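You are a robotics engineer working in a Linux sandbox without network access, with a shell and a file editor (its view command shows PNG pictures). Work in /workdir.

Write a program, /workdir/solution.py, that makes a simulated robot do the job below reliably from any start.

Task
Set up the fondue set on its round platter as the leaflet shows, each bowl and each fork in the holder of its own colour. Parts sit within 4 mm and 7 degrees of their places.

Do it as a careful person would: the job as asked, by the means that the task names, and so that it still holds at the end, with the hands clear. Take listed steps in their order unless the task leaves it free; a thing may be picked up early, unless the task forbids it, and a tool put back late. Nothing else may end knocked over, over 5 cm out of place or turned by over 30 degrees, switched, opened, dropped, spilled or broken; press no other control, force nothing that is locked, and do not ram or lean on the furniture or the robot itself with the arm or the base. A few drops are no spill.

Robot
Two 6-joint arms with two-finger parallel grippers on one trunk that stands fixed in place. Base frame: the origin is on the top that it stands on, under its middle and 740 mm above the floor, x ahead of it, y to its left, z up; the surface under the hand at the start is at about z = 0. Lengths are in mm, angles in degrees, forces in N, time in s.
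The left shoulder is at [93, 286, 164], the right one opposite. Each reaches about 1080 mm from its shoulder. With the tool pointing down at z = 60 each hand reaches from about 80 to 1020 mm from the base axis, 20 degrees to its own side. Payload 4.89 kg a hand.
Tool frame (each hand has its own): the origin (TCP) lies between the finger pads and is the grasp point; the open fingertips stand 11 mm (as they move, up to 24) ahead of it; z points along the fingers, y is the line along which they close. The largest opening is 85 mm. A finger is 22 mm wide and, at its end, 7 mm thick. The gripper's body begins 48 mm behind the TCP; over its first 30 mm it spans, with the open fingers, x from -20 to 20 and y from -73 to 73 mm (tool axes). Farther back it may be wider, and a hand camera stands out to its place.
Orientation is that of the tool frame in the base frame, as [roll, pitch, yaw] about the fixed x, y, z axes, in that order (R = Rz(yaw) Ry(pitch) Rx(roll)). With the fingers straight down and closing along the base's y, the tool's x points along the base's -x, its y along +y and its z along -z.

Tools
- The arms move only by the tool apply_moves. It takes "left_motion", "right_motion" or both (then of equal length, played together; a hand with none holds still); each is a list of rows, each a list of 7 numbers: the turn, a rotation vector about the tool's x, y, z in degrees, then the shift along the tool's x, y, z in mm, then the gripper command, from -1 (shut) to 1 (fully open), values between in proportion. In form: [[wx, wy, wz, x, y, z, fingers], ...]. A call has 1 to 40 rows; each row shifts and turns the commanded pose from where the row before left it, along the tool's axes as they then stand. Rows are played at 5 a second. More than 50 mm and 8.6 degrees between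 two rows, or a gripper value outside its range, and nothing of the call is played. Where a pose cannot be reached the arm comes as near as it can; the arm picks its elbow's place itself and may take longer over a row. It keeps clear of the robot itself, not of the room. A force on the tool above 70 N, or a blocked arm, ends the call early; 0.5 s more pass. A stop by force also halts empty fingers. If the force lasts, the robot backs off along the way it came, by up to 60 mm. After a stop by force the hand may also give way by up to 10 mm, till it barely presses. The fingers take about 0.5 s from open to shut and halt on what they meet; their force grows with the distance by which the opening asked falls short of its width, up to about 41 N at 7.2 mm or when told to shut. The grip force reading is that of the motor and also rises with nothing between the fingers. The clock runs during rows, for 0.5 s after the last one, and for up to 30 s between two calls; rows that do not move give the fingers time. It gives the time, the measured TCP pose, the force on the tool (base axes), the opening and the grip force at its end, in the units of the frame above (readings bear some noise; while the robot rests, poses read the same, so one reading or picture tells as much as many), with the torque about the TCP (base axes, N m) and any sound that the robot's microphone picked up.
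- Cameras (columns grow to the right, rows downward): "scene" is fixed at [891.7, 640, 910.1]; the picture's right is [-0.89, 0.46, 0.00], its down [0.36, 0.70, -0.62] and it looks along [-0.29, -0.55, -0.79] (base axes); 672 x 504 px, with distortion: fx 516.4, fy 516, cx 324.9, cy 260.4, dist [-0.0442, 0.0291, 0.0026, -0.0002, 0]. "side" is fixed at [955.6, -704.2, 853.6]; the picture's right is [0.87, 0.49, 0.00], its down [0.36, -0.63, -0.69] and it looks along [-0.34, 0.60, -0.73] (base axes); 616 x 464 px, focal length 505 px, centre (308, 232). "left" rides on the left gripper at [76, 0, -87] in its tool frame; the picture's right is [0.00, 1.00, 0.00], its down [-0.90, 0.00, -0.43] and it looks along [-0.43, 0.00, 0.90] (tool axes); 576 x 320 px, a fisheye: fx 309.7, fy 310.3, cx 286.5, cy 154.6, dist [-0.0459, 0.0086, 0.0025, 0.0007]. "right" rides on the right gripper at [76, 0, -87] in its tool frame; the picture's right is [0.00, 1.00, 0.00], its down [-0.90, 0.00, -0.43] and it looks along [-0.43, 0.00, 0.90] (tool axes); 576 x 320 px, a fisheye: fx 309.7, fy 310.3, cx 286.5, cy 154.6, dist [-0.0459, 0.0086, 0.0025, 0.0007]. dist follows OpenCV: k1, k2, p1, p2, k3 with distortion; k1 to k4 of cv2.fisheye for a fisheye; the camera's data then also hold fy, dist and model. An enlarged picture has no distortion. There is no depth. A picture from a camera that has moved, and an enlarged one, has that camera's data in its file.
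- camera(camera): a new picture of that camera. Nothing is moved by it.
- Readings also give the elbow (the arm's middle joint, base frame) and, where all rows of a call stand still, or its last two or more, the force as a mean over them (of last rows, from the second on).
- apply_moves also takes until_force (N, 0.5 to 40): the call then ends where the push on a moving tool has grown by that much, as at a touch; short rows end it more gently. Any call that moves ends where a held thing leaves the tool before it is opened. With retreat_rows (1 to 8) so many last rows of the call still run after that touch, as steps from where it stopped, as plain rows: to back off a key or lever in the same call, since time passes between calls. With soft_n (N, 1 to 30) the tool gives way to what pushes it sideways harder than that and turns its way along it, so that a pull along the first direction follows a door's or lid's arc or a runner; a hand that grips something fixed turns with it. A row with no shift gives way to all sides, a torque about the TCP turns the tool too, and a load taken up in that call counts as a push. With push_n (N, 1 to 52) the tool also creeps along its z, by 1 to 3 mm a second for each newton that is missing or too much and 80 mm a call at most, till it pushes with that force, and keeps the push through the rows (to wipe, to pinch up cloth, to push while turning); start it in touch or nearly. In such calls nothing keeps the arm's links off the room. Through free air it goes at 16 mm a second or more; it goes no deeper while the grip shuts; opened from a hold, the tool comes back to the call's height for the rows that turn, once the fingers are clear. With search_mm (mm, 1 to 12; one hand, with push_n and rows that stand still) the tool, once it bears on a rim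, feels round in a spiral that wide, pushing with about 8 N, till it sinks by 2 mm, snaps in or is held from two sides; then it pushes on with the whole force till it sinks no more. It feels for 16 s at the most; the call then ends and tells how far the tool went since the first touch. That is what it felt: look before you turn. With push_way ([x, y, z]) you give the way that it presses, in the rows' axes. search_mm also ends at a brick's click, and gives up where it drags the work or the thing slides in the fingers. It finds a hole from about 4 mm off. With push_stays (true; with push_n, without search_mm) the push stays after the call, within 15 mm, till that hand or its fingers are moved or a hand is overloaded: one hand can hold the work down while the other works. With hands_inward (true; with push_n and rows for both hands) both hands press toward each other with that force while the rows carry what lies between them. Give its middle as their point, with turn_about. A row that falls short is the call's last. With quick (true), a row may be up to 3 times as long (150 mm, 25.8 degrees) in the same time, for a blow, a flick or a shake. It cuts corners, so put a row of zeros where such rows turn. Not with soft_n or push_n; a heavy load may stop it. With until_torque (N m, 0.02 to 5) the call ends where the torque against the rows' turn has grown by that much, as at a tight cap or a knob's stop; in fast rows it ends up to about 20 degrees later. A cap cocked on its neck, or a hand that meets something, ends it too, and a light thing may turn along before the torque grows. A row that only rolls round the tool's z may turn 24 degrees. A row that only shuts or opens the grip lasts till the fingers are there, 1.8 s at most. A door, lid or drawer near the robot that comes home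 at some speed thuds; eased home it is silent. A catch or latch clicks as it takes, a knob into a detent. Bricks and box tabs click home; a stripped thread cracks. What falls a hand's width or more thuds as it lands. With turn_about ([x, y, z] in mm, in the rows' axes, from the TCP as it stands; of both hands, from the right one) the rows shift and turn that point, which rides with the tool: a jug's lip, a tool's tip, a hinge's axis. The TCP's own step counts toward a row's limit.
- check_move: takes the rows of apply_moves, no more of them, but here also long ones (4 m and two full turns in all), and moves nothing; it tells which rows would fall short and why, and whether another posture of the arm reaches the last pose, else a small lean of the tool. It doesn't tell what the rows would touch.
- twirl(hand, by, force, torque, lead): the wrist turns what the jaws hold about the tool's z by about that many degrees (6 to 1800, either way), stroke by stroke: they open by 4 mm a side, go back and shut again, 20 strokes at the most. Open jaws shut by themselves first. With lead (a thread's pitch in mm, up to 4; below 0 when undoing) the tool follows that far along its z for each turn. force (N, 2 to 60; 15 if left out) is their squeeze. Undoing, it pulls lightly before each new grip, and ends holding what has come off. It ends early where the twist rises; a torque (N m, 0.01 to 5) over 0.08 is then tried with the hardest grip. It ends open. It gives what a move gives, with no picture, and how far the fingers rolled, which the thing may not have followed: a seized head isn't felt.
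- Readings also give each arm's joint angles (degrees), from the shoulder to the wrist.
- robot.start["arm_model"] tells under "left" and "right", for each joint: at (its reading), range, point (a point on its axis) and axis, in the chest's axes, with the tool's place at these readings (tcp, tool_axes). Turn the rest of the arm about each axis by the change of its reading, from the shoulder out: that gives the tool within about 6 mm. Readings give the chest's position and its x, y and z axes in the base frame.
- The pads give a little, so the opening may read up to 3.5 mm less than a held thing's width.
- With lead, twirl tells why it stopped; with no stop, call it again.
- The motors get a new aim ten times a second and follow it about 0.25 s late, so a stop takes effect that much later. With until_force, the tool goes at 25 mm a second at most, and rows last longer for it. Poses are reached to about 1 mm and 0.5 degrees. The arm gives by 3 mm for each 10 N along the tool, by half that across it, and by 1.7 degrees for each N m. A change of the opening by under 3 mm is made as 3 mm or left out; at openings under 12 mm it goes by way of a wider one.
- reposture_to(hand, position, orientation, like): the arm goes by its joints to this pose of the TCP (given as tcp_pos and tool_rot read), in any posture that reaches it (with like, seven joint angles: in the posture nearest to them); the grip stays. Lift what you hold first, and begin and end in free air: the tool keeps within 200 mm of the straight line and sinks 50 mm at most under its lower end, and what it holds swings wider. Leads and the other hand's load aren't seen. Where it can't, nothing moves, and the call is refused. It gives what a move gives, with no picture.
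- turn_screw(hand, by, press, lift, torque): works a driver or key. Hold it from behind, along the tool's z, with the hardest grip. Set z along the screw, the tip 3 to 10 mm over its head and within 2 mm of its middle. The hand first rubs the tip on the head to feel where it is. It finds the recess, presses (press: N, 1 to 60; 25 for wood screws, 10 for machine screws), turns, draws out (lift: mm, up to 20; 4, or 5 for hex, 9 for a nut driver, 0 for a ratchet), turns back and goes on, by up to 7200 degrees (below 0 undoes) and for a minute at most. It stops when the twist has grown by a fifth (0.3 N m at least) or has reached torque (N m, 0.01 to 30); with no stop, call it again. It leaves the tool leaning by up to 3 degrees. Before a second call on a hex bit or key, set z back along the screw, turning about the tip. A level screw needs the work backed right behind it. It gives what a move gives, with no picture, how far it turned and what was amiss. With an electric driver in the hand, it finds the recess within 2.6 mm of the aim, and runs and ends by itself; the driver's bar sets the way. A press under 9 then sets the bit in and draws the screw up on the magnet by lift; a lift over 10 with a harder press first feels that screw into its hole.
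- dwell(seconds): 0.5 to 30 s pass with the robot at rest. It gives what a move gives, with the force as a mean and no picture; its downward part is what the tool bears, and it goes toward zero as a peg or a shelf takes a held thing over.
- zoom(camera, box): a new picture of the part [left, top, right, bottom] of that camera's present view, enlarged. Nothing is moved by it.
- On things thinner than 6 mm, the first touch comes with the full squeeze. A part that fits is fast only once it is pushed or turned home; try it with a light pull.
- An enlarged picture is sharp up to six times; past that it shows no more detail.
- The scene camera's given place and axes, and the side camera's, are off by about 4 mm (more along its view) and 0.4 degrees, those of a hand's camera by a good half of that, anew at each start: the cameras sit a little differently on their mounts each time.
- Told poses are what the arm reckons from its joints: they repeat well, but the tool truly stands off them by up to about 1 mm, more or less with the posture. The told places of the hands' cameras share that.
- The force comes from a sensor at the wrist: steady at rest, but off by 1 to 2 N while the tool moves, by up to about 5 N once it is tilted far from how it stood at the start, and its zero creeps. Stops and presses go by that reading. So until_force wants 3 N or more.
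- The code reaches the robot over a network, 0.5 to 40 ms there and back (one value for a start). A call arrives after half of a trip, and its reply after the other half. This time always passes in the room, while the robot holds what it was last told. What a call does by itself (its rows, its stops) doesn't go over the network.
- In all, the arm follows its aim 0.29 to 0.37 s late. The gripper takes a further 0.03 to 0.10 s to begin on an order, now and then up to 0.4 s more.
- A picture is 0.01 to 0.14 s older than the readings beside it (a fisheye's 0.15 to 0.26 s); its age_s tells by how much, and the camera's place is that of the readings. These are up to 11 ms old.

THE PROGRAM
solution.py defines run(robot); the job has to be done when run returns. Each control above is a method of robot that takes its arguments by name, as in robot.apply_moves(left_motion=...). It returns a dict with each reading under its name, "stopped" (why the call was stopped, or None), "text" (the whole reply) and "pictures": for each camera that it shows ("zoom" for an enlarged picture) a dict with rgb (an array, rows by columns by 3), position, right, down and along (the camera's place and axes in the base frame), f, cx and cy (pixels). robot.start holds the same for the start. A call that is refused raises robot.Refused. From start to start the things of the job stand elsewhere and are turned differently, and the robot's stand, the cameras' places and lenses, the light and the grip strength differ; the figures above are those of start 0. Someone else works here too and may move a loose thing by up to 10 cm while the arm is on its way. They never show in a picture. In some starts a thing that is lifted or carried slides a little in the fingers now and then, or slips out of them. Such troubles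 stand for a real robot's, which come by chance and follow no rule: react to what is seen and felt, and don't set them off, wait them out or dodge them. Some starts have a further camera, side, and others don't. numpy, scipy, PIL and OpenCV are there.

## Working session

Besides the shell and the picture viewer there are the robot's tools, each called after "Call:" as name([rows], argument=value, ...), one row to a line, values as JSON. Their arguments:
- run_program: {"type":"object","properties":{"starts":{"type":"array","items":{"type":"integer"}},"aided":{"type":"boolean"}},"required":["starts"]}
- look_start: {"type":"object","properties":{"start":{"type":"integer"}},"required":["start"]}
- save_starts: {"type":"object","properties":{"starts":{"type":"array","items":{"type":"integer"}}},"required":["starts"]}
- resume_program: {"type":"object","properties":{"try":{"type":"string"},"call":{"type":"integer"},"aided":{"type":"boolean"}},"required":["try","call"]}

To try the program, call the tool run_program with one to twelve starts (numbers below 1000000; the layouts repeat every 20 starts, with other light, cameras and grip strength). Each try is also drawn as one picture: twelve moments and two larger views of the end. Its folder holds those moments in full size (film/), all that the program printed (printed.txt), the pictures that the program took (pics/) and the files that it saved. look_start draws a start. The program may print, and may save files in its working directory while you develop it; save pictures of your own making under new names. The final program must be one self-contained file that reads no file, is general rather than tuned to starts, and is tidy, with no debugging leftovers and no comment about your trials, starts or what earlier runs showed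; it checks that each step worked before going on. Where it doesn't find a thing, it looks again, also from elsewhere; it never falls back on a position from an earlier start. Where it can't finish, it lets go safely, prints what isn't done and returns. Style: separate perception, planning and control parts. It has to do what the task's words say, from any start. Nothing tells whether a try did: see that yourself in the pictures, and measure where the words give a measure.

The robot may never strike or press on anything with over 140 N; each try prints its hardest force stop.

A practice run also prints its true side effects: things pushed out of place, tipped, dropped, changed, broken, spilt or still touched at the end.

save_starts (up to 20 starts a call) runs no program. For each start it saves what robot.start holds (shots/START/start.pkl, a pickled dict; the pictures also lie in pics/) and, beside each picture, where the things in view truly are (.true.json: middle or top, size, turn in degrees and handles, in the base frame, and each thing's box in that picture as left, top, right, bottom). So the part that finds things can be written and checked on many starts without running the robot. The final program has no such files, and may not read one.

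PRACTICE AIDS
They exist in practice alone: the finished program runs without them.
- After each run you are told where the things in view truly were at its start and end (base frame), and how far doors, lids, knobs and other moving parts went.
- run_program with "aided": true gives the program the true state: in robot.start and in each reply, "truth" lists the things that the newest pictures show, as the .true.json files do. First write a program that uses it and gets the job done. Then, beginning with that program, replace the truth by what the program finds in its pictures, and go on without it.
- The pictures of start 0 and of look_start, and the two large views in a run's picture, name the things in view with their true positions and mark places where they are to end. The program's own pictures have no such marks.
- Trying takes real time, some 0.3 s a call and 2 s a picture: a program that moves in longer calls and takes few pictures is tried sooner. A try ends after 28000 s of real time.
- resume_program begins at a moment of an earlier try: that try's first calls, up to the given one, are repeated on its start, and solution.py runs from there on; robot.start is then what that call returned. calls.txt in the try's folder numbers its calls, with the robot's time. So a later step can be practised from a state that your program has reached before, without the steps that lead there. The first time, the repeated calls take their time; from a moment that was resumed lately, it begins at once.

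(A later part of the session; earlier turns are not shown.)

```bash
cd /workdir && ls && wc -l src/*.py && cat src/1_geometry.py src/2_shapes.py
```

```text
build.py
dev
mont.py
pics
runs
shots
solution.py
src
start0
tr.py
v
   95 src/1_geometry.py
  231 src/2_shapes.py
  399 src/3_perception.py
  181 src/4_planning.py
  111 src/5_control.py
  402 src/6_job.py
 1419 total
"""Sets up a fondue set on its platter with two arms and their hand cameras.

Sections: geometry, shapes, perception, planning, control, the job.
Lengths are in mm, angles in degrees, forces in N; a pose is a 4 x 4 matrix.
"""
from copy import copy
from dataclasses import dataclass, field
from functools import cached_property, lru_cache
from itertools import islice, product

import cv2
import numpy as np
from numpy.linalg import inv, norm
from scipy.optimize import least_squares, linear_sum_assignment
from scipy.spatial.transform import Rotation


# =============================================================================
# Geometry
# =============================================================================

def frame(position=(0, 0, 0), axes=np.eye(3)):
    pose = np.eye(4)
    pose[:3, :3], pose[:3, 3] = axes, position
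    return pose


def shift(x=0.0, y=0.0, z=0.0):
    return frame((x, y, z))


def turn(x=0.0, y=0.0, z=0.0):
    return frame(axes=Rotation.from_rotvec([x, y, z], degrees=True).as_matrix())


def polar(radius, angle, z=0.0):
    """The pose at this radius and angle, with its x axis pointing outward."""
    return turn(z=angle) @ shift(radius, 0, z)


def carry(pose, points):
    return np.asarray(points, float) @ pose[:3, :3].T + pose[:3, 3]


def nudged(pose, steps, pivot):
    """The poses reached by each row of steps: a shift, and a turn about the pivot."""
    steps = np.atleast_2d(steps)
    turns = Rotation.from_rotvec(steps[:, 3:], degrees=True).as_matrix()
    poses = np.tile(np.eye(4), (len(steps), 1, 1))
    poses[:, :3, :3] = turns @ pose[:3, :3]
    poses[:, :3, 3] = pivot + steps[:, :3] + turns @ (pose[:3, 3] - pivot)
    return poses


def rotation_vector(pose):
    return Rotation.from_matrix(pose[:3, :3]).as_rotvec(degrees=True)


def wrap(angle, period=360.0):
    return (angle + period / 2) % period - period / 2


def heading(pose):
    """The turn about the vertical, read from the pose's y axis."""
    return np.degrees(np.arctan2(-pose[0, 1], pose[1, 1]))


def tilt(pose):
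    return np.degrees(np.arccos(np.clip(pose[2, 2], -1, 1)))


def upright(pose, z):
    """The same place and heading, standing level at height z."""
    return shift(pose[0, 3], pose[1, 3], z) @ turn(z=heading(pose))


def apart(first, second):
    """The horizontal distance between two poses."""
    return norm(first[:2, 3] - second[:2, 3])


def segment(start, end, spacing):
    count = max(2, int(norm(np.subtract(end, start)) / spacing) + 1)
    return np.linspace(start, end, count)


def revolve(radius, z, spacing, least=1):
    count = max(least, int(2 * np.pi * radius / spacing))
    angle = np.linspace(0, 2 * np.pi, count, endpoint=False)
    return np.stack([radius * np.cos(angle), radius * np.sin(angle), np.full(count, z)], 1)


DOWN = turn(y=180)


# =============================================================================
# Shapes: the parts of the set and the robot's hand
# =============================================================================

class Solid:
    """A body turned about its z axis, with the edges that a camera can see on it.

    section: its outline in (r, z); rims: visible circles (r, z); walls: stretches
    (r0, z0, r1, z1) that show a silhouette; lines: straight edges of attachments.
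    A plain body shows no contrast against itself, so only its contour counts.
    """
    CELL = 0.25

    def __init__(self, section, rims=(), walls=(), lines=(), plain=False):
        self.section = np.array(section, float)
        self.rims, self.walls, self.lines, self.plain = rims, walls, lines, plain
        self.radius, self.height = self.section.max(0)

    @cached_property
    def _filled(self):
        cells = np.round(self.section / self.CELL).astype(np.int32) + [0, 4]
        filled = cv2.fillPoly(np.zeros(cells.max(0)[::-1] + 5, np.uint8), [cells], 1)
        return cv2.erode(filled, np.ones((5, 5), np.uint8)).astype(bool)

    @cached_property
    def skin(self):
        """Points that cover the whole surface."""
        corners = zip(self.section, np.roll(self.section, -1, 0))
        rings = [revolve(r, z, 1.5) for a, b in corners for r, z in segment(a, b, 1.5)]
        return np.concatenate(rings + [segment(a, b, 1.5) for a, b in self.lines])

    def edges(self, eye):
        """Edge points and their directions, for a camera at eye."""
        points, ways = [], []
        for r, z in self.rims:
            ring = revolve(r, z, 2.2 * np.sqrt(r / 7), 16)
            points.append(ring)
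            ways.append(np.cross([0, 0, 1 / r], ring))
        lines = list(self.lines)
        for (r0, z0, r1, z1), side in product(self.walls, (-1, 1)):
            reach = (r0 + (r1 - r0) * (eye[2] - z0) / (z1 - z0)) / (norm(eye[:2]) + 1e-6)
            if abs(reach) < 0.9:
                angle = np.arctan2(eye[1], eye[0]) + side * np.arccos(reach)
                c, s = np.cos(angle), np.sin(angle)
                lines.append(((r0 * c, r0 * s, z0), (r1 * c, r1 * s, z1)))
        for start, end in lines:
            way = np.subtract(end, start)
            points.append(segment(start, end, max(3.5, norm(way) / 24)))
            ways.append(np.tile(way / norm(way), (len(points[-1]), 1)))
        return np.concatenate(points), np.concatenate(ways)

    def blocks(self, points, eye, behind=False):
        """Whether the body lies between each point and the eye (or behind the point)."""
        rays = eye - points
        rays /= norm(rays, axis=1, keepdims=True)
        offset = [0, 0, self.height / 2] - points
        along = (offset * rays).sum(1)
        room = self.radius ** 2 + self.height ** 2 / 4 - (offset ** 2).sum(1) + along ** 2
        near = np.flatnonzero(room > 0)
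        t = along[near, None] + np.sqrt(room[near, None]) * np.linspace(-1, 1, 90)
        probes = points[near, None] + t[..., None] * rays[near, None]
        rows, columns = self._filled.shape
        r = np.minimum(np.hypot(probes[..., 0], probes[..., 1]) / self.CELL + 0.5, columns - 1)
        z = np.clip(probes[..., 2] / self.CELL + 4.5, 0, rows - 1)
        blocked = np.zeros(len(points), bool)
        blocked[near] = (self._filled[z.astype(int), r.astype(int)] & (behind | (t > 0))).any(1)
        return blocked


def tube(inner, outer, height, top_face, walls=False):
    section = [(inner, 0), (outer, 0), (outer, height), (top_face[0], height),
               (inner, height - top_face[0] + inner)]
    return Solid(section, [(r, height) for r in top_face],
                 [(outer, 5, outer, height - 3)] if walls else ())


def alone(solid):
    """A model is a list of solids with their poses; this one has a single solid."""
    return [(solid, np.eye(4))]


def placed(model, pose):
    return [(solid, pose @ at) for solid, at in model]


PLATTER_TOP, PLATTER_RADIUS, MAT_TOP = 22.0, 150.0, 12.0
RING_PLACES = [polar(118, 180 + 72 * k, PLATTER_TOP) for k in range(5)]
TUBE_PLACES = [polar(126, 72 * k, PLATTER_TOP) for k in range(5)]
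SOCKET_PLACES = [polar(68, 180 + 120 * k, PLATTER_TOP) for k in range(3)]
BOWL_RING = tube(24.5, 28.6, 6, (26.3, 28.4))
FORK_TUBE = tube(5.75, 10.5, 60, (7.3, 10.0), walls=True)
SOCKET = tube(4.3, 9.5, 12, (5.3, 8.9))
PLATTER = (alone(Solid([(0, 0), (150, 0), (150, 22), (0, 22)], [(149.5, 22)]))
           + [(tube(28.5, 32.6, 6, (30.3, 32.4)), shift(z=PLATTER_TOP))]
           + [(BOWL_RING, at) for at in RING_PLACES]
           + [(FORK_TUBE, at) for at in TUBE_PLACES]
           + [(SOCKET, at) for at in SOCKET_PLACES])

CUP = alone(Solid([(0, 0), (28, 0), (28, 34), (26.6, 34), (25, 32.4), (25, 4), (0, 4)],
                  [(28, 34), (25, 32.4), (28, 0.5)], [(28, 3, 28, 31)]))
TIN = alone(Solid([(0, 0), (23, 0), (23, 21), (0, 21)],
                  [(21.05, 21), (23, 20.3), (23, 0.5)], [(23, 3, 23, 18)]))
CROWN = alone(Solid([(13, 0), (24, 0), (24, 6), (29, 6), (29, 16), (13, 16)],
                    [(28.8, 15.6), (13.4, 15.8), (29, 6.3)]))
LEG = alone(Solid([(0, 0), (4, 0), (4, 11), (7, 11), (7, 81), (4, 81), (4, 92), (0, 92)],
                  [(4, 1), (7, 11.3), (7, 80.7), (4, 91)], [(7, 13, 7, 79), (4, 83, 4, 90)],
                  plain=True))
SPOKE = [((57, 4.5, 3), (37, 4.5, 3)), ((57, -4.5, 3), (37, -4.5, 3))]
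EYE = Solid([(4.7, 0), (10.5, 0), (10.5, 9), (4.7, 9)],
            [(10.5, 8.7), (10.5, 0.3), (4.7, 8), (4.7, 1)], plain=True)
TRIVET = (alone(Solid([(59, 0), (74, 0), (74, 9), (61, 9), (59, 7)],
                      [(74, 8.7), (74, 0.3), (59, 7), (59, 0.3)], plain=True,
                      lines=[carry(turn(z=120 * k), line) for k in range(3) for line in SPOKE]))
          + [(EYE, polar(68, 180 + 120 * k)) for k in range(3)])
BOWL = alone(Solid([(0, 0), (23.3, 0), (23.3, 8), (27.5, 20), (27.5, 35), (24.65, 35),
                    (24.65, 20), (20, 4), (0, 4)],
                   [(27.5, 35), (24.65, 35), (23.3, 0.5)], [(27.5, 21, 27.5, 33)]))
HANDLE = [((76, 17.5, 57), (90, 17.5, 57)), ((76, -17.5, 57), (90, -17.5, 57)),
          ((92, -15, 57), (92, 15, 57))]
PAN = alone(Solid([(0, 0), (57, 0), (57, 8), (74, 35), (74, 72), (70.2, 72), (70.2, 35),
                   (53, 5), (0, 5)], [(74, 72), (70.2, 72)],
                  lines=[carry(turn(z=side), line) for side in (90, 270) for line in HANDLE]))
GUARD = alone(Solid([(65, 0), (68.5, 0), (68.5, 7), (76.5, 7), (76.5, 10), (40, 10), (40, 26),
                     (37.3, 26), (37.3, 7), (65, 7)], [(40, 26), (37.3, 26), (76.5, 10)]))
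FORK = alone(Solid([(0, 0), (2, 0), (2, 133), (4.3, 133), (6.5, 147), (6.5, 213), (4.5, 215),
                    (0, 215)], [(4.3, 133), (6.5, 187), (6.2, 213.5)],
                   [(2, 75, 2, 130), (4.3, 134, 6.5, 146), (6.5, 148, 6.5, 212)]))

LEAFLET_CORNERS = np.array([(0, -212, 1), (0, 212, 1), (-147, 212, 264), (-147, -212, 264)], float)
LEAFLET = alone(Solid([(0, 0), (1, 0), (1, 1)],
                      lines=list(zip(LEAFLET_CORNERS, np.roll(LEAFLET_CORNERS, -1, 0)))))


def leaflet_points(pose, spacing):
    a, b, c, d = carry(pose, LEAFLET_CORNERS)
    return np.concatenate([segment(*ends, spacing) for ends in zip(segment(a, d, spacing), segment(b, c, spacing))])


@dataclass(frozen=True)
class Kind:
    """What a sort of part looks like, and how it is held and seated.

    paint: rings (colour, r, z) on it, None standing for the part's own colour;
    rims: radii of the circles on its top; period: its symmetry (0 if round);
    width: what the fingers close on; tips: the height on it that they reach down to;
    wall: the radius of the wall that they pinch (0 if they go across it);
    spots: the angles at which it may be held; depth: how far it enters its holder
    while it is held; fall: how far it sinks on after that, when it is let go.
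    """
    model: list
    paint: list
    width: float
    tips: float
    depth: float
    rims: tuple = ()
    period: float = 0.0
    wall: float = 0.0
    spots: tuple = tuple(range(0, 360, 15))
    fall: float = 0.0

    @property
    def radius(self):
        return self.model[0][0].radius

    @property
    def height(self):
        return self.model[0][0].height


KINDS = {
    "cup": Kind(CUP, [("grey", 16, 34), ("grey", 26.5, 34)], 56, 11, 6, (28, 25)),
    "tin": Kind(TIN, [("sky", 8, 21), ("sky", 17, 21)], 46, 9, 8, (22,), fall=22),
    "crown": Kind(CROWN, [("gold", 16, 16), ("gold", 26, 16)], 58, 6.5, 6, (28.5, 13.5)),
    "leg": Kind(LEG, [("dark", 2, z) for z in (25, 45, 65, 80)], 14, 42, 11),
    "trivet": Kind(TRIVET, [("dark", 63, 9), ("dark", 70, 9)], 15, 1.5, 11, (74, 59), 120, 66.5,
                   tuple(range(30, 360, 60))),
    "bowl": Kind(BOWL, [(None, 26, 35)], 55, 16, 6, (27.5, 24.65)),
    "pan": Kind(PAN, [("orange", 72, 72)], 4, 38, 5, (74, 70.2), 180, 72.1,
                tuple(side + angle for side in (0, 180) for angle in range(-45, 46, 15))),
    "guard": Kind(GUARD, [("grey", 50, 10), ("grey", 68, 10)], 3, 11.5, 7, (38.7, 76.5), 0, 38.7),
    "fork": Kind(FORK, [(None, 2, 195), (None, 2, 208)], 13, 172, 60),
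}

COLOURS = ("red", "yellow", "green", "blue", "purple")
# Each shade: hue and its half width, the range of saturation, the range of brightness against white.
YELLOW = (53, 14, 0.33, 9, 0.4, 9)
PAINTS = {
    "red": [(2, 11, 0.33, 9, 0.25, 9)],
    "yellow": [YELLOW],
    "green": [(118, 42, 0.17, 9, 0.15, 9)],
    "blue": [(230, 18, 0.2, 9, 0.15, 9)],
    "purple": [(288, 30, 0.16, 9, 0.15, 9)],
    "sky": [(205, 14, 0.35, 9, 0.4, 9)],
    "gold": [(39, 13, 0.62, 9, 0.2, 9), YELLOW],
    "orange": [(14, 10, 0.48, 9, 0.4, 9)],
    "grey": [(0, 360, -1, 0.36, 0.25, 9)],
    "dark": [(0, 360, -1, 0.4, -1, 0.48), (0, 360, -1, 9, -1, 0.24)],
}

WIDEST = 85.0
CAMERA_PLACE = np.array([76.0, 0.0, -87.0])
CAMERA_PITCH = 25.45


def finger_reach(opening):
    """How far the fingertips stand ahead of the TCP."""
    return np.sqrt(57 ** 2 - (opening / 2 - 5.5) ** 2) - 32.4


def hand_boxes(opening):
    """The hand as boxes (low corner, high corner) in the tool frame; fingers first."""
    tip, pad = finger_reach(opening), opening / 2
    finger = [((-11, pad, tip - 38), (11, pad + 7.5, tip)),
              ((-8, pad, tip - 45), (8, pad + 14, tip - 6)),
              ((-15, pad, tip - 60), (15, pad + 22, tip - 36)),
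              ((-15, pad, tip - 62), (15, pad + 31, tip - 43)),
              ((-20, 0, -100), (20, 62 + opening / 6, -48))]
    mirrored = [((a[0], -b[1], a[2]), (b[0], -a[1], b[2])) for a, b in finger]
    body = [((-40, -40, -150), (40, 40, -72)), ((-58, -25, -130), (0, 25, -78)),
            ((40, -25, -135), (102, 25, -78))]
    return np.array(finger + mirrored + body, float)


def hand_blocks(points, eye, opening):
    """Whether the fingers lie between each point and the eye (all in the tool frame)."""
    boxes = hand_boxes(opening)[:10] + np.array([-0.8, 0.8])[:, None]
    t = (boxes - eye) / (points - eye + 1e-9)[:, None, None]
    enter, leave = t.min(2).max(2), t.max(2).min(2)
    return ((enter < leave) & (enter < 1) & (leave > 0)).any(1)
```

```bash
cd /workdir && cat src/3_perception.py
```

```text
# =============================================================================
# Perception: pictures, and fitting the shapes to them
# =============================================================================

def edge_field(image):
    """Thin edge ridges as (cos, sin) of twice their normal's angle, of strength 0 to 1."""
    across, along = (cv2.Sobel(image, cv2.CV_32F, *order) / 8 for order in ((1, 0), (0, 1)))
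    xx, yy, xy = (across * across).sum(2), (along * along).sum(2), (across * along).sum(2)
    peak = cv2.dilate(np.sqrt(xx + yy), np.ones((3, 3), np.uint8)) + 1e-3
    weight = np.sqrt(xx + yy) / (peak ** 2 * (peak + 6))
    return np.dstack([(xx - yy) * weight, 2 * xy * weight])


def sample(image, pixels):
    """The image at an array of (column, row) pixels; zero outside it."""
    grid = np.asarray(pixels, np.float32).reshape(-1, pixels.shape[-2], 2)
    values = cv2.remap(image, grid, None, cv2.INTER_LINEAR, borderMode=cv2.BORDER_CONSTANT)
    return values.reshape(pixels.shape[:-1] + image.shape[2:])


def camera_pose(picture):
    u, _, vt = np.linalg.svd(np.array([picture[k] for k in ("right", "down", "along")], float).T)
    return frame(picture["position"], u @ vt)


class View:
    """An undistorted picture, with the poses of its camera and of the hand that carries it."""

    def __init__(self, picture, tool, mount, opening=None, white=(200, 200, 200)):
        self.rgb = np.asarray(picture["rgb"])
        self.image = cv2.GaussianBlur(self.rgb.astype(np.float32), (0, 0), 0.9)
        self.size = np.array(self.rgb.shape[1::-1])
        self.focal = float(picture["f"])
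        self.centre = np.array([picture["cx"], picture["cy"]], float) - 0.5
        self.tool, self.mount, self.opening, self.white = tool, mount, opening, white
        self._fields, self._paints = {}, {}

    def seen_from(self, axes):
        """The same view with its poses given in another frame."""
        twin = copy(self)
        twin.tool = inv(axes) @ self.tool
        return twin

    @property
    def camera(self):
        return self.tool @ self.mount

    @property
    def eye(self):
        return self.camera[:3, 3]

    def project(self, points):
        local = carry(inv(self.camera), points)
        return local[..., :2] / np.maximum(local[..., 2:], 1e-3) * self.focal + self.centre

    def scale(self, point):
        """Pixels for each mm at this point."""
        return self.focal / max(carry(inv(self.camera), point)[2], 30)

    def shows(self, points):
        """Whether each point is inside the picture and not behind the fingers."""
        pixels = self.project(points)
        inside = ((pixels > 3) & (pixels < self.size - 4)).all(-1)
        if self.opening is None:
            return inside
        return inside & ~hand_blocks(carry(inv(self.tool), points), self.mount[:3, 3], self.opening)

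    @cached_property
    def free(self):
        """A mask of the pixels that show the table rather than the fingers."""
        grid = np.stack(np.meshgrid(*(np.arange(2, n, 5) for n in self.size)), -1)
        rays = np.dstack([(grid - self.centre) / self.focal, np.ones(grid.shape[:2])])
        far = carry(self.mount, 300 * rays.reshape(-1, 3))
        hidden = hand_blocks(far, self.mount[:3, 3], self.opening).reshape(grid.shape[:2])
        hidden = cv2.dilate(hidden.astype(np.float32), np.ones((3, 3), np.uint8))
        return 1 - cv2.resize(hidden, tuple(self.size))

    def field(self, blur):
        """The edge field, widened to about so many pixels."""
        level = max(0, round(2 * np.log2(blur)))
        if level not in self._fields:
            if level == 0:
                self._fields[0] = edge_field(self.image)
            else:
                width = 2 ** (level / 2)
                wide = cv2.GaussianBlur(self.field(1), (0, 0), np.sqrt(width ** 2 - 1)) * width
                self._fields[level] = wide / np.maximum(1, norm(wide, axis=2, keepdims=True))
        return self._fields[level]

    def paint(self, name):
        """How much each pixel has this colour, from 0 to 1."""
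        if name not in self._paints:
            hue, saturation, value = cv2.split(cv2.cvtColor(self.image / np.float32(self.white), cv2.COLOR_RGB2HSV))
            shades = [np.min([(width - np.abs(wrap(hue - centre))) / 50, saturation - pale, vivid - saturation,
                              value - dim, bright - value], axis=0)
                      for centre, width, pale, vivid, dim, bright in PAINTS[name]]
            self._paints[name] = np.clip(10 * np.max(shades, axis=0) + 0.5, 0, 1)
        return self._paints[name]


def white_of(views):
    """The colour that grey things have in these views."""
    pixels = np.concatenate([view.image[::6, ::6][view.free[::6, ::6] > 0.99] for view in views])
    pixels = pixels[(pixels.max(1) < 245) & (pixels.max(1) > np.percentile(pixels.max(1), 40))]
    saturation = np.ptp(pixels, axis=1) / pixels.max(1)
    low, high = np.percentile(saturation, [3, 20])
    return np.median(pixels[(saturation >= low) & (saturation <= high)], axis=0)


def painted(views, rings, pose):
    """The share of these rings (colour, r, z) that the views show in their colour."""
    shares = [np.zeros(1)]
    for view, (colour, r, z) in product(views, rings):
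        points = carry(pose, revolve(r, z, r / 4))
        shares.append(sample(view.paint(colour), view.project(points))[view.shows(points)])
    return float(np.concatenate(shares).mean())


class Outline:
    """The edges of a model that one view shows: points, and normals in the picture."""

    def __init__(self, view, model, pose, others=()):
        self.view = view
        solids, points, ways, plain = placed(model, pose), [], [], []
        for solid, at in solids:
            edge, way = solid.edges(carry(inv(at), view.eye))
            points.append(carry(at, edge))
            ways.append(way @ at[:3, :3].T)
            plain.append(np.full(len(edge), solid.plain))
        points, ways, plain = map(np.concatenate, (points, ways, plain))
        seen = view.shows(points)
        points, ways, plain = points[seen], ways[seen], plain[seen]
        for index, (solid, at) in enumerate(solids + list(others)):
            behind = plain & (solid.plain and index < len(solids))
            local, eye = carry(inv(at), points), carry(inv(at), view.eye)
            seen = np.ones(len(points), bool)
            seen[behind] = ~solid.blocks(local[behind], eye, behind=True)
            seen[~behind] = ~solid.blocks(local[~behind], eye)
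            points, ways, plain = points[seen], ways[seen], plain[seen]
        self.points = carry(inv(pose), points)
        way = view.project(points + 0.1 * ways) - view.project(points)
        self.normals = way[:, ::-1] * [1, -1] / (norm(way, axis=1, keepdims=True) + 1e-9)
        self.scale = view.scale(points.mean(0)) if len(points) else 1.0

    def pixels(self, poses, every=1):
        local = (inv(self.view.camera) @ poses)[:, :3].astype(np.float32)
        local = local[..., :3] @ self.points[::every].T.astype(np.float32) + local[..., 3:]
        pixels = local[:, :2] * (np.float32(self.view.focal) / np.maximum(local[:, 2:], 1))
        return pixels.transpose(0, 2, 1) + self.view.centre.astype(np.float32)

    def match(self, poses, blur, most=120):
        """How well edges run under the outline in each pose: about 0 (none) to 1."""
        every = 1 + len(self.points) // most
        found = sample(self.view.field(blur * self.scale), self.pixels(poses, every))
        x, y = self.normals[::every].T
        wanted = np.stack([x * x - y * y, 2 * x * y], 1).astype(np.float32)
        return found.reshape(len(poses), -1) @ wanted.ravel() / len(x)

    def slopes(self, pose, pivot):
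        """How far each point moves along its normal for a unit step of the pose."""
        pixels = self.pixels(nudged(pose, 0.5 * np.vstack([np.eye(6), -np.eye(6)]), pivot))
        return ((pixels[:6] - pixels[6:]) * self.normals).sum(2).T / self.scale

    def misses(self, pose, gate):
        """The distance from each point to the nearest edge along its normal, and its weight."""
        reach = max(gate * self.scale, 1.2)
        steps = np.arange(-np.ceil(reach) - 1, np.ceil(reach) + 1.1, 0.5)
        probes = self.pixels(pose[None])[0][:, None] + steps[:, None] * self.normals[:, None]
        colours = sample(self.view.image, probes)
        change, steps = norm(colours[:, 2:] - colours[:, :-2], axis=2), steps[2:-2]
        before, here, after = change[:, :-2], change[:, 1:-1], change[:, 2:]
        merit = ((here >= after) & (here > before)) * np.sqrt(here) * np.exp(-(steps / reach) ** 2)
        best = np.arange(len(probes)), merit.argmax(1)
        before, here, after = before[best], here[best], after[best]
        finer = 0.25 * (before - after) / np.minimum(before - 2 * here + after, -1e-6)
        weight = (merit[best] > 0) * here ** 2 / (here ** 2 + 16)
        return (steps[best[1]] + np.clip(finer, -0.5, 0.5)) / self.scale, weight


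@dataclass
class Fit:
    pose: np.ndarray
    score: float = 0.0
    scores: list = field(default_factory=list)
    paint: float = 0.0

    @property
    def merit(self):
        return self.score + 0.3 * self.paint


def outlines(views, model, pose, others):
    found = [Outline(view, model, pose, others) for view in views]
    return [outline for outline in found if len(outline.points) >= 15]


def rate(views, model, pose, others=(), blur=0.4):
    """How well the views bear out the model in this pose."""
    seen = outlines(views, model, pose, others)
    scores = [float(outline.match(pose[None], blur, 1000)[0]) for outline in seen]
    weights = [len(outline.points) for outline in seen]
    return Fit(pose, np.average(scores, weights=weights) if seen else 0.0, scores)


def search(seen, pose, pivot, spread, count):
    """The step within the spread that matches best, by sampling from coarse to fine."""
    random = np.random.default_rng(0)
    weights = np.array([len(outline.points) for outline in seen], float)
    slopes = np.vstack([outline.slopes(pose, pivot) for outline in seen])
    stiffness = slopes.T @ slopes / len(slopes)
    steps = random.uniform(-1, 1, (count, 6)) * spread
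    steps[:count // 4] *= random.uniform(0, 1, (count // 4, 1))
    pixel = 1 / max(outline.scale for outline in seen)
    coarse = np.clip(np.sqrt(np.diag(stiffness) @ spread ** 2) / 8, 0.8, 6.0)
    for blur in np.geomspace(max(coarse, pixel), max(0.35, 0.7 * pixel), 7):
        poses = nudged(pose, steps, pivot)
        scores = weights @ [outline.match(poses, blur) for outline in seen] / weights.sum()
        order = np.argsort(0.02 * ((steps / spread) ** 2).sum(1) - scores)
        best = steps[order[:40]]
        scatter = inv(stiffness / (0.5 * blur) ** 2 + np.diag(9 / spread ** 2))
        noise = random.standard_normal((1200, 6)) @ np.linalg.cholesky(scatter).T
        steps = np.vstack([best, np.clip(np.repeat(best, 30, 0) + noise, -spread, spread)])
    return best[0]


def fit(views, model, pose, spread, others=(), pivot=(0, 0, 0), axes=np.eye(4), count=5000):
    """Finds the model near the pose.

    spread: how far it may be shifted along and turned about the three axes (those
    of the frame axes); pivot: the model's point about which it turns.
    """
    spread = np.maximum(np.array(spread, float), 1e-3)
    moved = [view.seen_from(axes) for view in views]
    start, others = inv(axes) @ pose, placed(others, inv(axes))
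    pivot = carry(start, pivot)
    seen = outlines(moved, model, start, others)
    if not seen:
        return Fit(pose)
    step = search(seen, start, pivot, spread, count)
    for gates in ((0.9, 0.7), (0.6, 0.5, 0.5)):
        seen = outlines(moved, model, nudged(start, step, pivot)[0], others)
        for gate in gates:
            now = nudged(start, step, pivot)[0]
            stiffness, pull = np.diag(9 / spread ** 2), -9 * step / spread ** 2
            for outline in seen:
                slopes = outline.slopes(now, pivot + step[:3])
                miss, weight = outline.misses(now, gate)
                noise = 0.3 + 0.7 / outline.scale
                weight = weight / (1 + (miss / (0.5 * gate + 0.3 / outline.scale)) ** 2) / noise ** 2
                stiffness = stiffness + slopes.T @ (slopes * weight[:, None])
                pull = pull + slopes.T @ (weight * miss)
            step = step + np.linalg.solve(stiffness, pull)
    found = rate(moved, model, nudged(start, step, pivot)[0], others)
    return Fit(axes @ found.pose, found.score, found.scores)


class Overview:
    """A stretch of the table as several views from above show it, laid onto level planes."""
    CELL = 1.25

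    def __init__(self, views, low=(230, -620), high=(820, 620)):
        self.views, self.low = views, np.array(low, float)
        self.size = tuple(int(n) for n in np.subtract(high, low) / self.CELL)
        self._edges = {}

    def _merge(self, images, z, treat=lambda layer: layer):
        """The sum of the images laid onto the plane at z, and how many show each place."""
        plane = np.array([[self.CELL, 0, self.low[0]], [0, self.CELL, self.low[1]], [0, 0, z], [0, 0, 1]])
        total = count = 0
        for view, image in zip(self.views, images):
            lens = np.array([[view.focal, 0, view.centre[0]], [0, view.focal, view.centre[1]], [0, 0, 1]])
            layer, free = (cv2.warpPerspective(each, lens @ inv(view.camera)[:3] @ plane, self.size,
                                               flags=cv2.INTER_LINEAR | cv2.WARP_INVERSE_MAP)
                           for each in (image, view.free))
            free = cv2.erode(free, np.ones((5, 5), np.uint8))
            total, count = total + np.atleast_3d(treat(layer)) * free[..., None], count + free
        return total, count

    def _ring(self, radii, slack):
        half = int((max(radii) + 2 * slack) / self.CELL) + 1
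        x, y = np.meshgrid(*[np.arange(-half, half + 1, dtype=np.float32) * self.CELL] * 2)
        r = np.hypot(x, y) + 1e-3
        ring = sum(np.exp(-0.5 * ((r - radius) / slack) ** 2) / radius for radius in radii)
        return ring / ring.sum(), x / r, y / r

    @staticmethod
    def _filter(image, kernel):
        return cv2.filter2D(image, -1, kernel, borderType=cv2.BORDER_CONSTANT)

    def rims(self, radii, z, slack=2.0):
        """For each place, how well edges match circles of these radii round it at height z."""
        if z not in self._edges:
            self._edges[z] = self._merge([view.image for view in self.views], z, edge_field)
        edges, count = self._edges[z]
        ring, x, y = self._ring(radii, slack)
        votes = self._filter(edges[..., 0], ring * (x * x - y * y)) + self._filter(edges[..., 1], ring * 2 * x * y)
        return votes / np.maximum(self._filter(count, ring), 1.3)

    def paint(self, rings, support):
        """For each place, how well colours match these rings (colour, r, z) round it."""
        votes = 0
        for colour, r, z in rings:
            total, count = self._merge([view.paint(colour) for view in self.views], support + z)
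            ring = self._ring([r], 1.2)[0]
            votes = votes + self._filter(total[..., 0], ring) / np.maximum(self._filter(count, ring), 1.3)
        return votes / len(rings)

    def value(self, votes, points):
        return sample(votes, (points[..., :2] - self.low) / self.CELL)

    def peaks(self, votes, gap):
        """The places of the best votes, best first and at least gap apart."""
        votes = votes.copy()
        for _ in range(40):
            row, column = np.unravel_index(votes.argmax(), votes.shape)
            if votes[row, column] < 0.15:
                return
            yield self.low + self.CELL * np.array([column, row])
            cv2.circle(votes, (int(column), int(row)), int(gap / self.CELL), 0, -1)


def find_platter(overview):
    """The platter's pose, from its round edge and the pattern of its holders."""
    votes = overview.rims([PLATTER_RADIUS], PLATTER_TOP, 3) + overview.rims([31.3], PLATTER_TOP + 6, 2.5)
    holders = [(overview.rims([27.3], PLATTER_TOP + 6, 2.5), RING_PLACES),
               (overview.rims([7], PLATTER_TOP + 12, 2.5), SOCKET_PLACES)]
    fits = []
    for centre in islice(overview.peaks(votes, 30), 2):
        poses = np.array([shift(*centre) @ turn(z=angle) for angle in range(360)])
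        merit = sum(overview.value(rims, (poses[:, None] @ places)[..., 3]).mean(1) for rims, places in holders)
        fits.append(fit(overview.views, PLATTER, poses[merit.argmax()], (8, 8, 0, 0, 0, 4)))
    best = max(fits, key=lambda found: found.score, default=None)
    return best.pose if best and best.score > 0.18 else None


def find_parts(overview, kind, paint, allowed, supports=(0.0, MAT_TOP), most=3):
    """Fits of a part at the places where the overview suggests it, best first."""
    votes = np.max([overview.paint(paint, z) + (overview.rims(kind.rims, z + kind.height) * 2 if kind.rims else 0)
                    for z in supports], axis=0)
    low, high = min(supports), max(supports)
    lean = 35 if kind.rims and kind.radius < 30 else 9
    rise, spin, pivot = (high - low) / 2 + 4, 10 if kind.period else 0, (0, 0, paint[-1][2])
    fits = []
    for centre in islice(filter(allowed, overview.peaks(votes, 18)), most):
        pose = shift(*centre, (low + high) / 2 + 2)
        if kind.period:
            pose = best_turn(overview.views, kind, shift(*centre, high))
        level, leaning = (fit(overview.views, kind.model, pose, (7, 7, rise, each, each, spin), pivot=pivot)
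                          for each in (0, lean))
        found = leaning if leaning.score > level.score + 0.03 else level
        found.paint = painted(overview.views, paint, found.pose)
        fits.append(found)
    return sorted(fits, key=lambda found: -found.merit)


def best_turn(views, kind, pose):
    """The turn about its own axis at which a part's handles or eyes match best."""
    return max((pose @ turn(z=angle) for angle in np.arange(0, kind.period, 4)),
               key=lambda turned: rate(views, kind.model, turned, blur=2.0).score)


def find_leaflet(views, platter):
    """The leaflet's pose on its stand, looked for between the platter and the robot."""
    guesses = [shift(platter[0, 3] - back, platter[1, 3] + aside)
               for back, aside in product((100, 220), (-300, -150, 0, 150, 300))]
    best = max((fit(views, LEAFLET, guess, (70, 90, 0, 0, 0, 25)) for guess in guesses),
               key=lambda found: found.score * len(found.scores) ** 0.5)
    return best if best.score > 0.2 else None


def hand_eye(views, platter):
    """Corrects a hand camera's mount so that its views agree on one platter pose."""
    marks = np.array([carry(at, (0, 0, solid.height)) for solid, at in PLATTER[1:]])
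    pivot, sightings = platter[:3, 3], []
    for view in views:
        found = fit([view], PLATTER, platter, (10, 10, 7, 1.5, 1.5, 2.5), pivot=(0, 0, 40), count=12000)
        shown = view.shows(carry(found.pose, marks))
        if found.score > 0.25 and shown.sum() >= 5:
            sightings.append((view, marks[shown], view.project(carry(found.pose, marks[shown]))))
    if len(sightings) < len(views) - 1:
        return None
    told = views[0].mount

    def unpack(x):
        return (told @ nudged(np.eye(4), x[:6], np.zeros(3))[0],
                nudged(platter, [x[6], x[7], 0, 0, 0, x[8]], pivot)[0])

    def errors(x):
        mount, pose = unpack(x)
        misses = [0.1 * x[:6] / [3, 3, 3, 0.5, 0.5, 0.5]]
        for view, points, pixels in sightings:
            view.mount = mount
            misses.append((view.project(carry(pose, points)) - pixels).ravel() / view.scale(pivot))
        return np.concatenate(misses)

    solution = least_squares(errors, np.zeros(9), loss="soft_l1", f_scale=0.3)
    return unpack(solution.x) if np.percentile(np.abs(solution.fun), 90) < 0.8 else None
```

```bash
cd /workdir && cat src/4_planning.py src/5_control.py
```

```text
# =============================================================================
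# Planning: room for the arm, grips and ways
# =============================================================================

APPROACH, RELEASE = 16.0, 8.0   # how much wider than a part the fingers open to take it and to let it go
HOVER = 18.0                    # how high over its holder a part is looked at
SEATED = 2.5                    # how far above its seat a part may stop and count as home


def camera_at(x, y, z, yaw=0.0, pitch=CAMERA_PITCH):
    """The tool pose that puts the hand's camera at this place; by default it looks straight down."""
    return shift(x, y, z) @ turn(z=yaw) @ DOWN @ turn(y=pitch) @ frame(-CAMERA_PLACE)


def box_points(low, high, spacing):
    grid = np.stack(np.meshgrid(*(segment(a, b, spacing) for a, b in zip(low, high))), -1).reshape(-1, 3)
    faces = (grid == low) | (grid == high)
    return grid[faces[:, 2] & (grid[:, 2] > low[2]) | faces[:, :2].all(1)]


@lru_cache(maxsize=None)
def hand_points(opening):
    return np.concatenate([box_points(low, high, 4 if high[2] > -45 else 8)
                           for low, high in hand_boxes(min(opening, WIDEST))])


class Limb:
    """The links of one arm: where they stand for a pose of the tool, and what it can reach."""
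    UPPER, FORE, SHOULDER_HEIGHT, THICKNESS = 425.0, 392.0, 164.0, 38.0
    BALL = np.concatenate([revolve(48 * np.sin(a), -48 * np.cos(a), 18) for a in np.linspace(0, 1.6, 5)])

    def __init__(self, base):
        self.base = np.array(base, float)
        self.side = np.sign(self.base[1])
        self.obstacle = np.zeros((0, 3))    # points that the upper arm has to keep off

    def bearing(self, pose):
        """The direction in which the arm reaches out to this pose."""
        x, y = pose[:2, 3] - self.base
        return np.degrees(np.arctan2(y, x))

    def wrist_turn(self, pose):
        """The tool's heading against the arm's; the wrist cannot pass through a half turn."""
        return wrap(heading(pose) - self.bearing(pose))

    def way(self, start, goal, stride, swing):
        """Poses along the straight line to the goal, turning the way that the wrist allows."""
        first, last = (self.bearing(pose) + self.wrist_turn(pose) for pose in (start, goal))
        lean = turn(z=-first) @ frame(axes=start[:3, :3])
        change = rotation_vector(inv(lean) @ turn(z=-last) @ goal)
        offset = goal[:3, 3] - start[:3, 3]
        count = max(1, int(np.ceil(max(norm(offset) / stride, (abs(last - first) + norm(change)) / swing))))
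        return [frame(start[:3, 3] + t * offset) @ turn(z=first + t * (last - first)) @ lean @ turn(*t * change)
                for t in np.arange(1, count + 1) / count]

    def _wrist(self, tool):
        """The wrist's two joints behind the tool, and the axes of the plane in which the arm bends."""
        centre = carry(tool, (0, 0, -242))
        x, y = centre[:2] - self.base
        angle = np.arctan2(y, x) + self.side * np.arcsin(133 / max(np.hypot(x, y), 134))
        ahead, across = np.array([np.cos(angle), np.sin(angle), 0]), np.array([-np.sin(angle), np.cos(angle), 0])
        outward = np.cross(tool[:3, 2], across)
        return centre, centre - 100 * outward / max(norm(outward), 1e-6), ahead, self.side * across

    def spare(self, tool):
        """The room left before the arm is stretched out or its upper part meets the obstacle."""
        _, joint, ahead, outside = self._wrist(tool)
        shoulder = np.append(self.base, self.SHOULDER_HEIGHT) - 138 * outside
        out, up = (joint - shoulder) @ ahead, joint[2] - shoulder[2]
        span = np.hypot(out, up)
        bend = (self.UPPER ** 2 + span ** 2 - self.FORE ** 2) / (2 * self.UPPER * span)
        rise = np.arctan2(up, out) + np.arccos(np.clip(bend, -1, 1))
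        gaps = norm(np.cross(self.obstacle - shoulder, np.cos(rise) * ahead + [0, 0, np.sin(rise)]), axis=1)
        return min(self.UPPER + self.FORE - 9 - span, gaps.min(initial=np.inf) - self.THICKNESS)

    def strain(self, tool):
        """A cost for coming near the arm's limits; infinite beyond them."""
        spare, twist = self.spare(tool), self.wrist_turn(tool)
        if spare < 0 or abs(twist) > 148:
            return np.inf
        return (max(0.0, 20 - spare) / 2.5) ** 2 + (twist / 120) ** 2

    def points(self, tool, opening):
        """Points on the underside of the hand and the wrist."""
        centre, joint, _, outside = self._wrist(tool)
        spine = np.vstack([segment(centre, joint, 30), segment(joint - 20 * outside, joint + 150 * outside, 30)])
        return np.vstack([carry(tool, hand_points(round(opening))), (spine[:, None] + self.BALL).reshape(-1, 3)])


class Terrain:
    """The height of everything on the table, grown by several margins."""
    CELL, LOW, SIZE = 2.0, np.array([0.0, -900.0]), np.array([550, 900])
    PENALTIES = {1: 1000.0, 4: 30.0, 8: 8.0, 14: 2.0}
    TRAVEL = 22

    def __init__(self, points):
        heights = np.full(self.SIZE, -100, np.float32)
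        np.maximum.at(heights, self._cells(points), points[:, 2])
        self.levels = {}
        for margin in (*self.PENALTIES, self.TRAVEL):
            size = 2 * int(margin / self.CELL) + 1
            disc = cv2.getStructuringElement(cv2.MORPH_ELLIPSE, (size, size))
            self.levels[margin] = cv2.dilate(heights, disc) + margin

    def _cells(self, points):
        return tuple(np.clip((points[:, :2] - self.LOW) / self.CELL, 0, self.SIZE - 1).astype(int).T)

    def crowding(self, points):
        """A cost for coming near things; 1000 or more for touching them or the table."""
        cells = self._cells(points)
        counts = [(self.levels[margin][cells] > points[:, 2]).sum() for margin in self.PENALTIES]
        return (sum(penalty * (1 + count / 100) for penalty, count in zip(self.PENALTIES.values(), counts) if count)
                + 1000 * (points[:, 2].min() < 0.5))

    def lift(self, points, margin=TRAVEL):
        """How much higher the points have to be to pass over everything."""
        floor = np.maximum(self.levels[margin][self._cells(points)], MAT_TOP + margin)
        return max(0.0, float((floor - points[:, 2]).max()))


def route(terrain, limb, start, goal, opening, load):
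    """Poses that lead up from the start, over or round what is in the way, and down to the goal."""
    def profile(corners):
        poses = [start] + [pose for a, b in zip(corners, corners[1:]) for pose in limb.way(a, b, 20, 7)]
        lifts = [terrain.lift(np.vstack([limb.points(pose, opening), carry(pose, load)])) for pose in poses]
        need = np.pad([pose[2, 3] for pose in poses] + np.array(lifts), 1, "edge")
        need = np.max([need[:-2], need[1:-1], need[2:]], axis=0)
        need = np.minimum(np.maximum.accumulate(need), np.maximum.accumulate(need[::-1])[::-1])
        poses = [shift(z=z - pose[2, 3]) @ pose for z, pose in zip(need, poses)]
        short = max(0.0, min(limb.spare(start), limb.spare(goal), 16) - 1 - min(map(limb.spare, poses)))
        return 20 * len(poses) + 3 * need.max() + 200 * short, short, poses

    ways = [profile([start, goal])]
    if ways[0][1] or max(pose[2, 3] for pose in ways[0][2]) > max(start[2, 3], goal[2, 3]) + 110:
        line = limb.way(start, goal, 20, 7)
        along = np.arctan2(*(goal - start)[1::-1, 3])
        for share, aside in product((0.3, 0.55, 0.8), (-200, -130, -70, 70, 130, 200)):
            via = shift(-aside * np.sin(along), aside * np.cos(along)) @ line[int(share * len(line))]
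            ways.append(profile([start, via, goal]))
    poses = min(ways, key=lambda way: way[0])[2]
    return [poses[0], *poses, poses[-1], goal]


def grips(kind):
    """The tool poses, in the part's frame, by which it can be held, with a cost for each."""
    reach = finger_reach(kind.width)
    if kind.wall:
        return [(polar(kind.wall, spot, kind.tips + reach) @ turn(z=side) @ DOWN, 0.0)
                for spot, side in product(kind.spots, (90, 270))]
    bite = min(8.0, (kind.height - kind.tips) / 2)
    return [(turn(z=spot) @ shift(z=kind.tips + bite + abs(lean) / 20) @ DOWN @ turn(y=lean) @ shift(z=bite - reach),
             (lean / 7) ** 2) for spot, lean in product(kind.spots, range(-40, 41, 10))]


def posture_cost(terrain, limb, tool, opening, rise):
    strain = max(limb.strain(tool), limb.strain(shift(z=rise) @ tool))
    return strain if np.isinf(strain) else strain + terrain.crowding(limb.points(tool, opening))


def choose_spin(terrain, limb, kind, seat, held):
    """The turn about its axis in which a held part is best set down, and its cost."""
    spins = np.arange(0, 360, kind.period or 15)
    costs = [posture_cost(terrain, limb, seat @ turn(z=spin) @ inv(held), kind.width + RELEASE, kind.depth + HOVER)
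             for spin in spins]
    return spins[np.argmin(costs)], min(costs)


def choose_grip(source, target, limb, kind, pose, seat):
    """The grip that leaves the hand most room both where the part lies and where it goes."""
    picks = [(cost + 600 * (pose @ grip)[2, 1] ** 2
              + posture_cost(source, limb, pose @ grip, kind.width + APPROACH, 80), index, grip)
             for index, (grip, cost) in enumerate(grips(kind))]
    best_cost, best = 1000.0, None
    for cost, _, grip in sorted(picks)[:40]:
        if cost < best_cost:
            cost += choose_spin(target, limb, kind, seat, inv(grip))[1]
            if cost < best_cost:
                best_cost, best = cost, grip
    return best, best_cost


# =============================================================================
# Control: moving a hand, feeling with it, taking pictures
# =============================================================================

class Mishap(Exception):
    """A step did not go as planned."""


class Lost(Mishap):
    """A part is not where it should be."""


class Arm:
    """One arm with its gripper and camera. All moves start from the measured pose."""

    def __init__(self, robot, side):
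        self.robot, self.side = robot, side
        self.reading = robot.start
        self.sign = 1 if side == "left" else -1
        self.limb = Limb(robot.start["arm_model"][side]["point"][0][:2])
        self.asked, self.parked, self.white = WIDEST, False, (200, 200, 200)
        picture = robot.start["pictures"][side]
        self.lens = picture
        self.told_mount = self.mount = inv(self.pose) @ camera_pose(picture)

    def _read(self, name):
        return np.array(self.reading[f"{self.side}_{name}"], float)

    @property
    def pose(self):
        axes = Rotation.from_euler("xyz", self._read("tool_rot"), degrees=True).as_matrix()
        return frame(self._read("tcp_pos"), axes)

    @property
    def opening(self):
        return float(self._read("grip_width"))

    @property
    def force(self):
        return self._read("force")

    def holds(self, width):
        """Whether the fingers are shut on something of this width."""
        return abs(self.opening - width + 1) < 3.5 and self.opening > self.asked + 0.8

    def _play(self, steps, **options):
        """Plays steps (turn and shift); returns why they were stopped, if they were."""
        command = float(np.clip(2 * self.asked / WIDEST - 1, -1, 1))
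        rows = [[float(value) for value in step] + [command] for step in steps]
        for first in range(0, len(rows), 40):
            motion = {f"{self.side}_motion": rows[first:first + 40]}
            try:
                self.reading = self.robot.apply_moves(**motion, **options)
            except self.robot.Refused as refusal:
                raise Mishap(f"a move was refused: {refusal}") from refusal
            if self.reading["stopped"]:
                return self.reading["stopped"]
        return None

    def _steps(self, goals, stride, swing):
        steps, now = [], self.pose
        least = min(0.0, self.limb.spare(now)) - 5
        for goal in goals:
            for pose in self.limb.way(now, goal, stride, swing):
                if self.limb.spare(pose) < least:
                    raise Mishap(f"the {self.side} arm has no room to get there")
                step = inv(now) @ pose
                steps.append([*rotation_vector(step), *step[:3, 3]])
                now = pose
        return steps

    def move(self, *goals, stride=30.0, swing=8.0, rest=2):
        """Goes through free air by way of these poses."""
        stop = self._play(self._steps(goals, stride, swing) + [np.zeros(6)] * rest)
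        miss = norm(self.pose[:3, 3] - goals[-1][:3, 3])
        if stop or miss > 15:
            raise Mishap(f"the {self.side} hand fell short by {miss:.0f} mm ({stop})")

    def feel(self, goal, force, stride):
        """Goes toward the goal until something pushes back; tells whether it did."""
        return bool(self._play(self._steps([goal], stride, 2.0), until_force=force))

    def probe(self, force, radius):
        """Presses down and feels round in a spiral for a hole."""
        way = [float(value) for value in -self.pose[2, :3]]
        self._play([np.zeros(6)] * 10, push_n=force, search_mm=radius, push_way=way)

    def rest(self, rows=3):
        self._play([np.zeros(6)] * rows)

    def set_fingers(self, opening, rows=3):
        self.asked = float(np.clip(opening, 0, WIDEST))
        self.rest(rows)

    def look(self, points=None):
        """An enlarged picture that takes in these points, or the middle of the view."""
        height, width = self.lens["rgb"].shape[:2]
        low, high = np.array([(width - height) / 2, 0]), np.array([(width + height) / 2, height])
        if points is not None:
            local = carry(inv(self.pose @ self.mount), points)
            aside = norm(local[:, :2], axis=1, keepdims=True) + 1e-6
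            angle = np.arctan2(aside, local[:, 2:])
            pixels = local[:, :2] / aside * self.lens["f"] * angle * (1 + self.lens["dist"][0] * angle ** 2)
            pixels = np.clip(pixels + [self.lens["cx"], self.lens["cy"]], [60, 0], [width - 60, height])
            size = np.clip(np.ptp(pixels, axis=0).max(), 96, [width - 120, height])
            low = np.clip((pixels.min(0) + pixels.max(0) - size) / 2, 0, [width, height] - size)
            high = low + size
        picture = self.robot.zoom(camera=self.side, box=[int(v) for v in (*low, *high)])["pictures"]["zoom"]
        return View(picture, camera_pose(picture) @ inv(self.told_mount), self.mount, self.opening, self.white)
```

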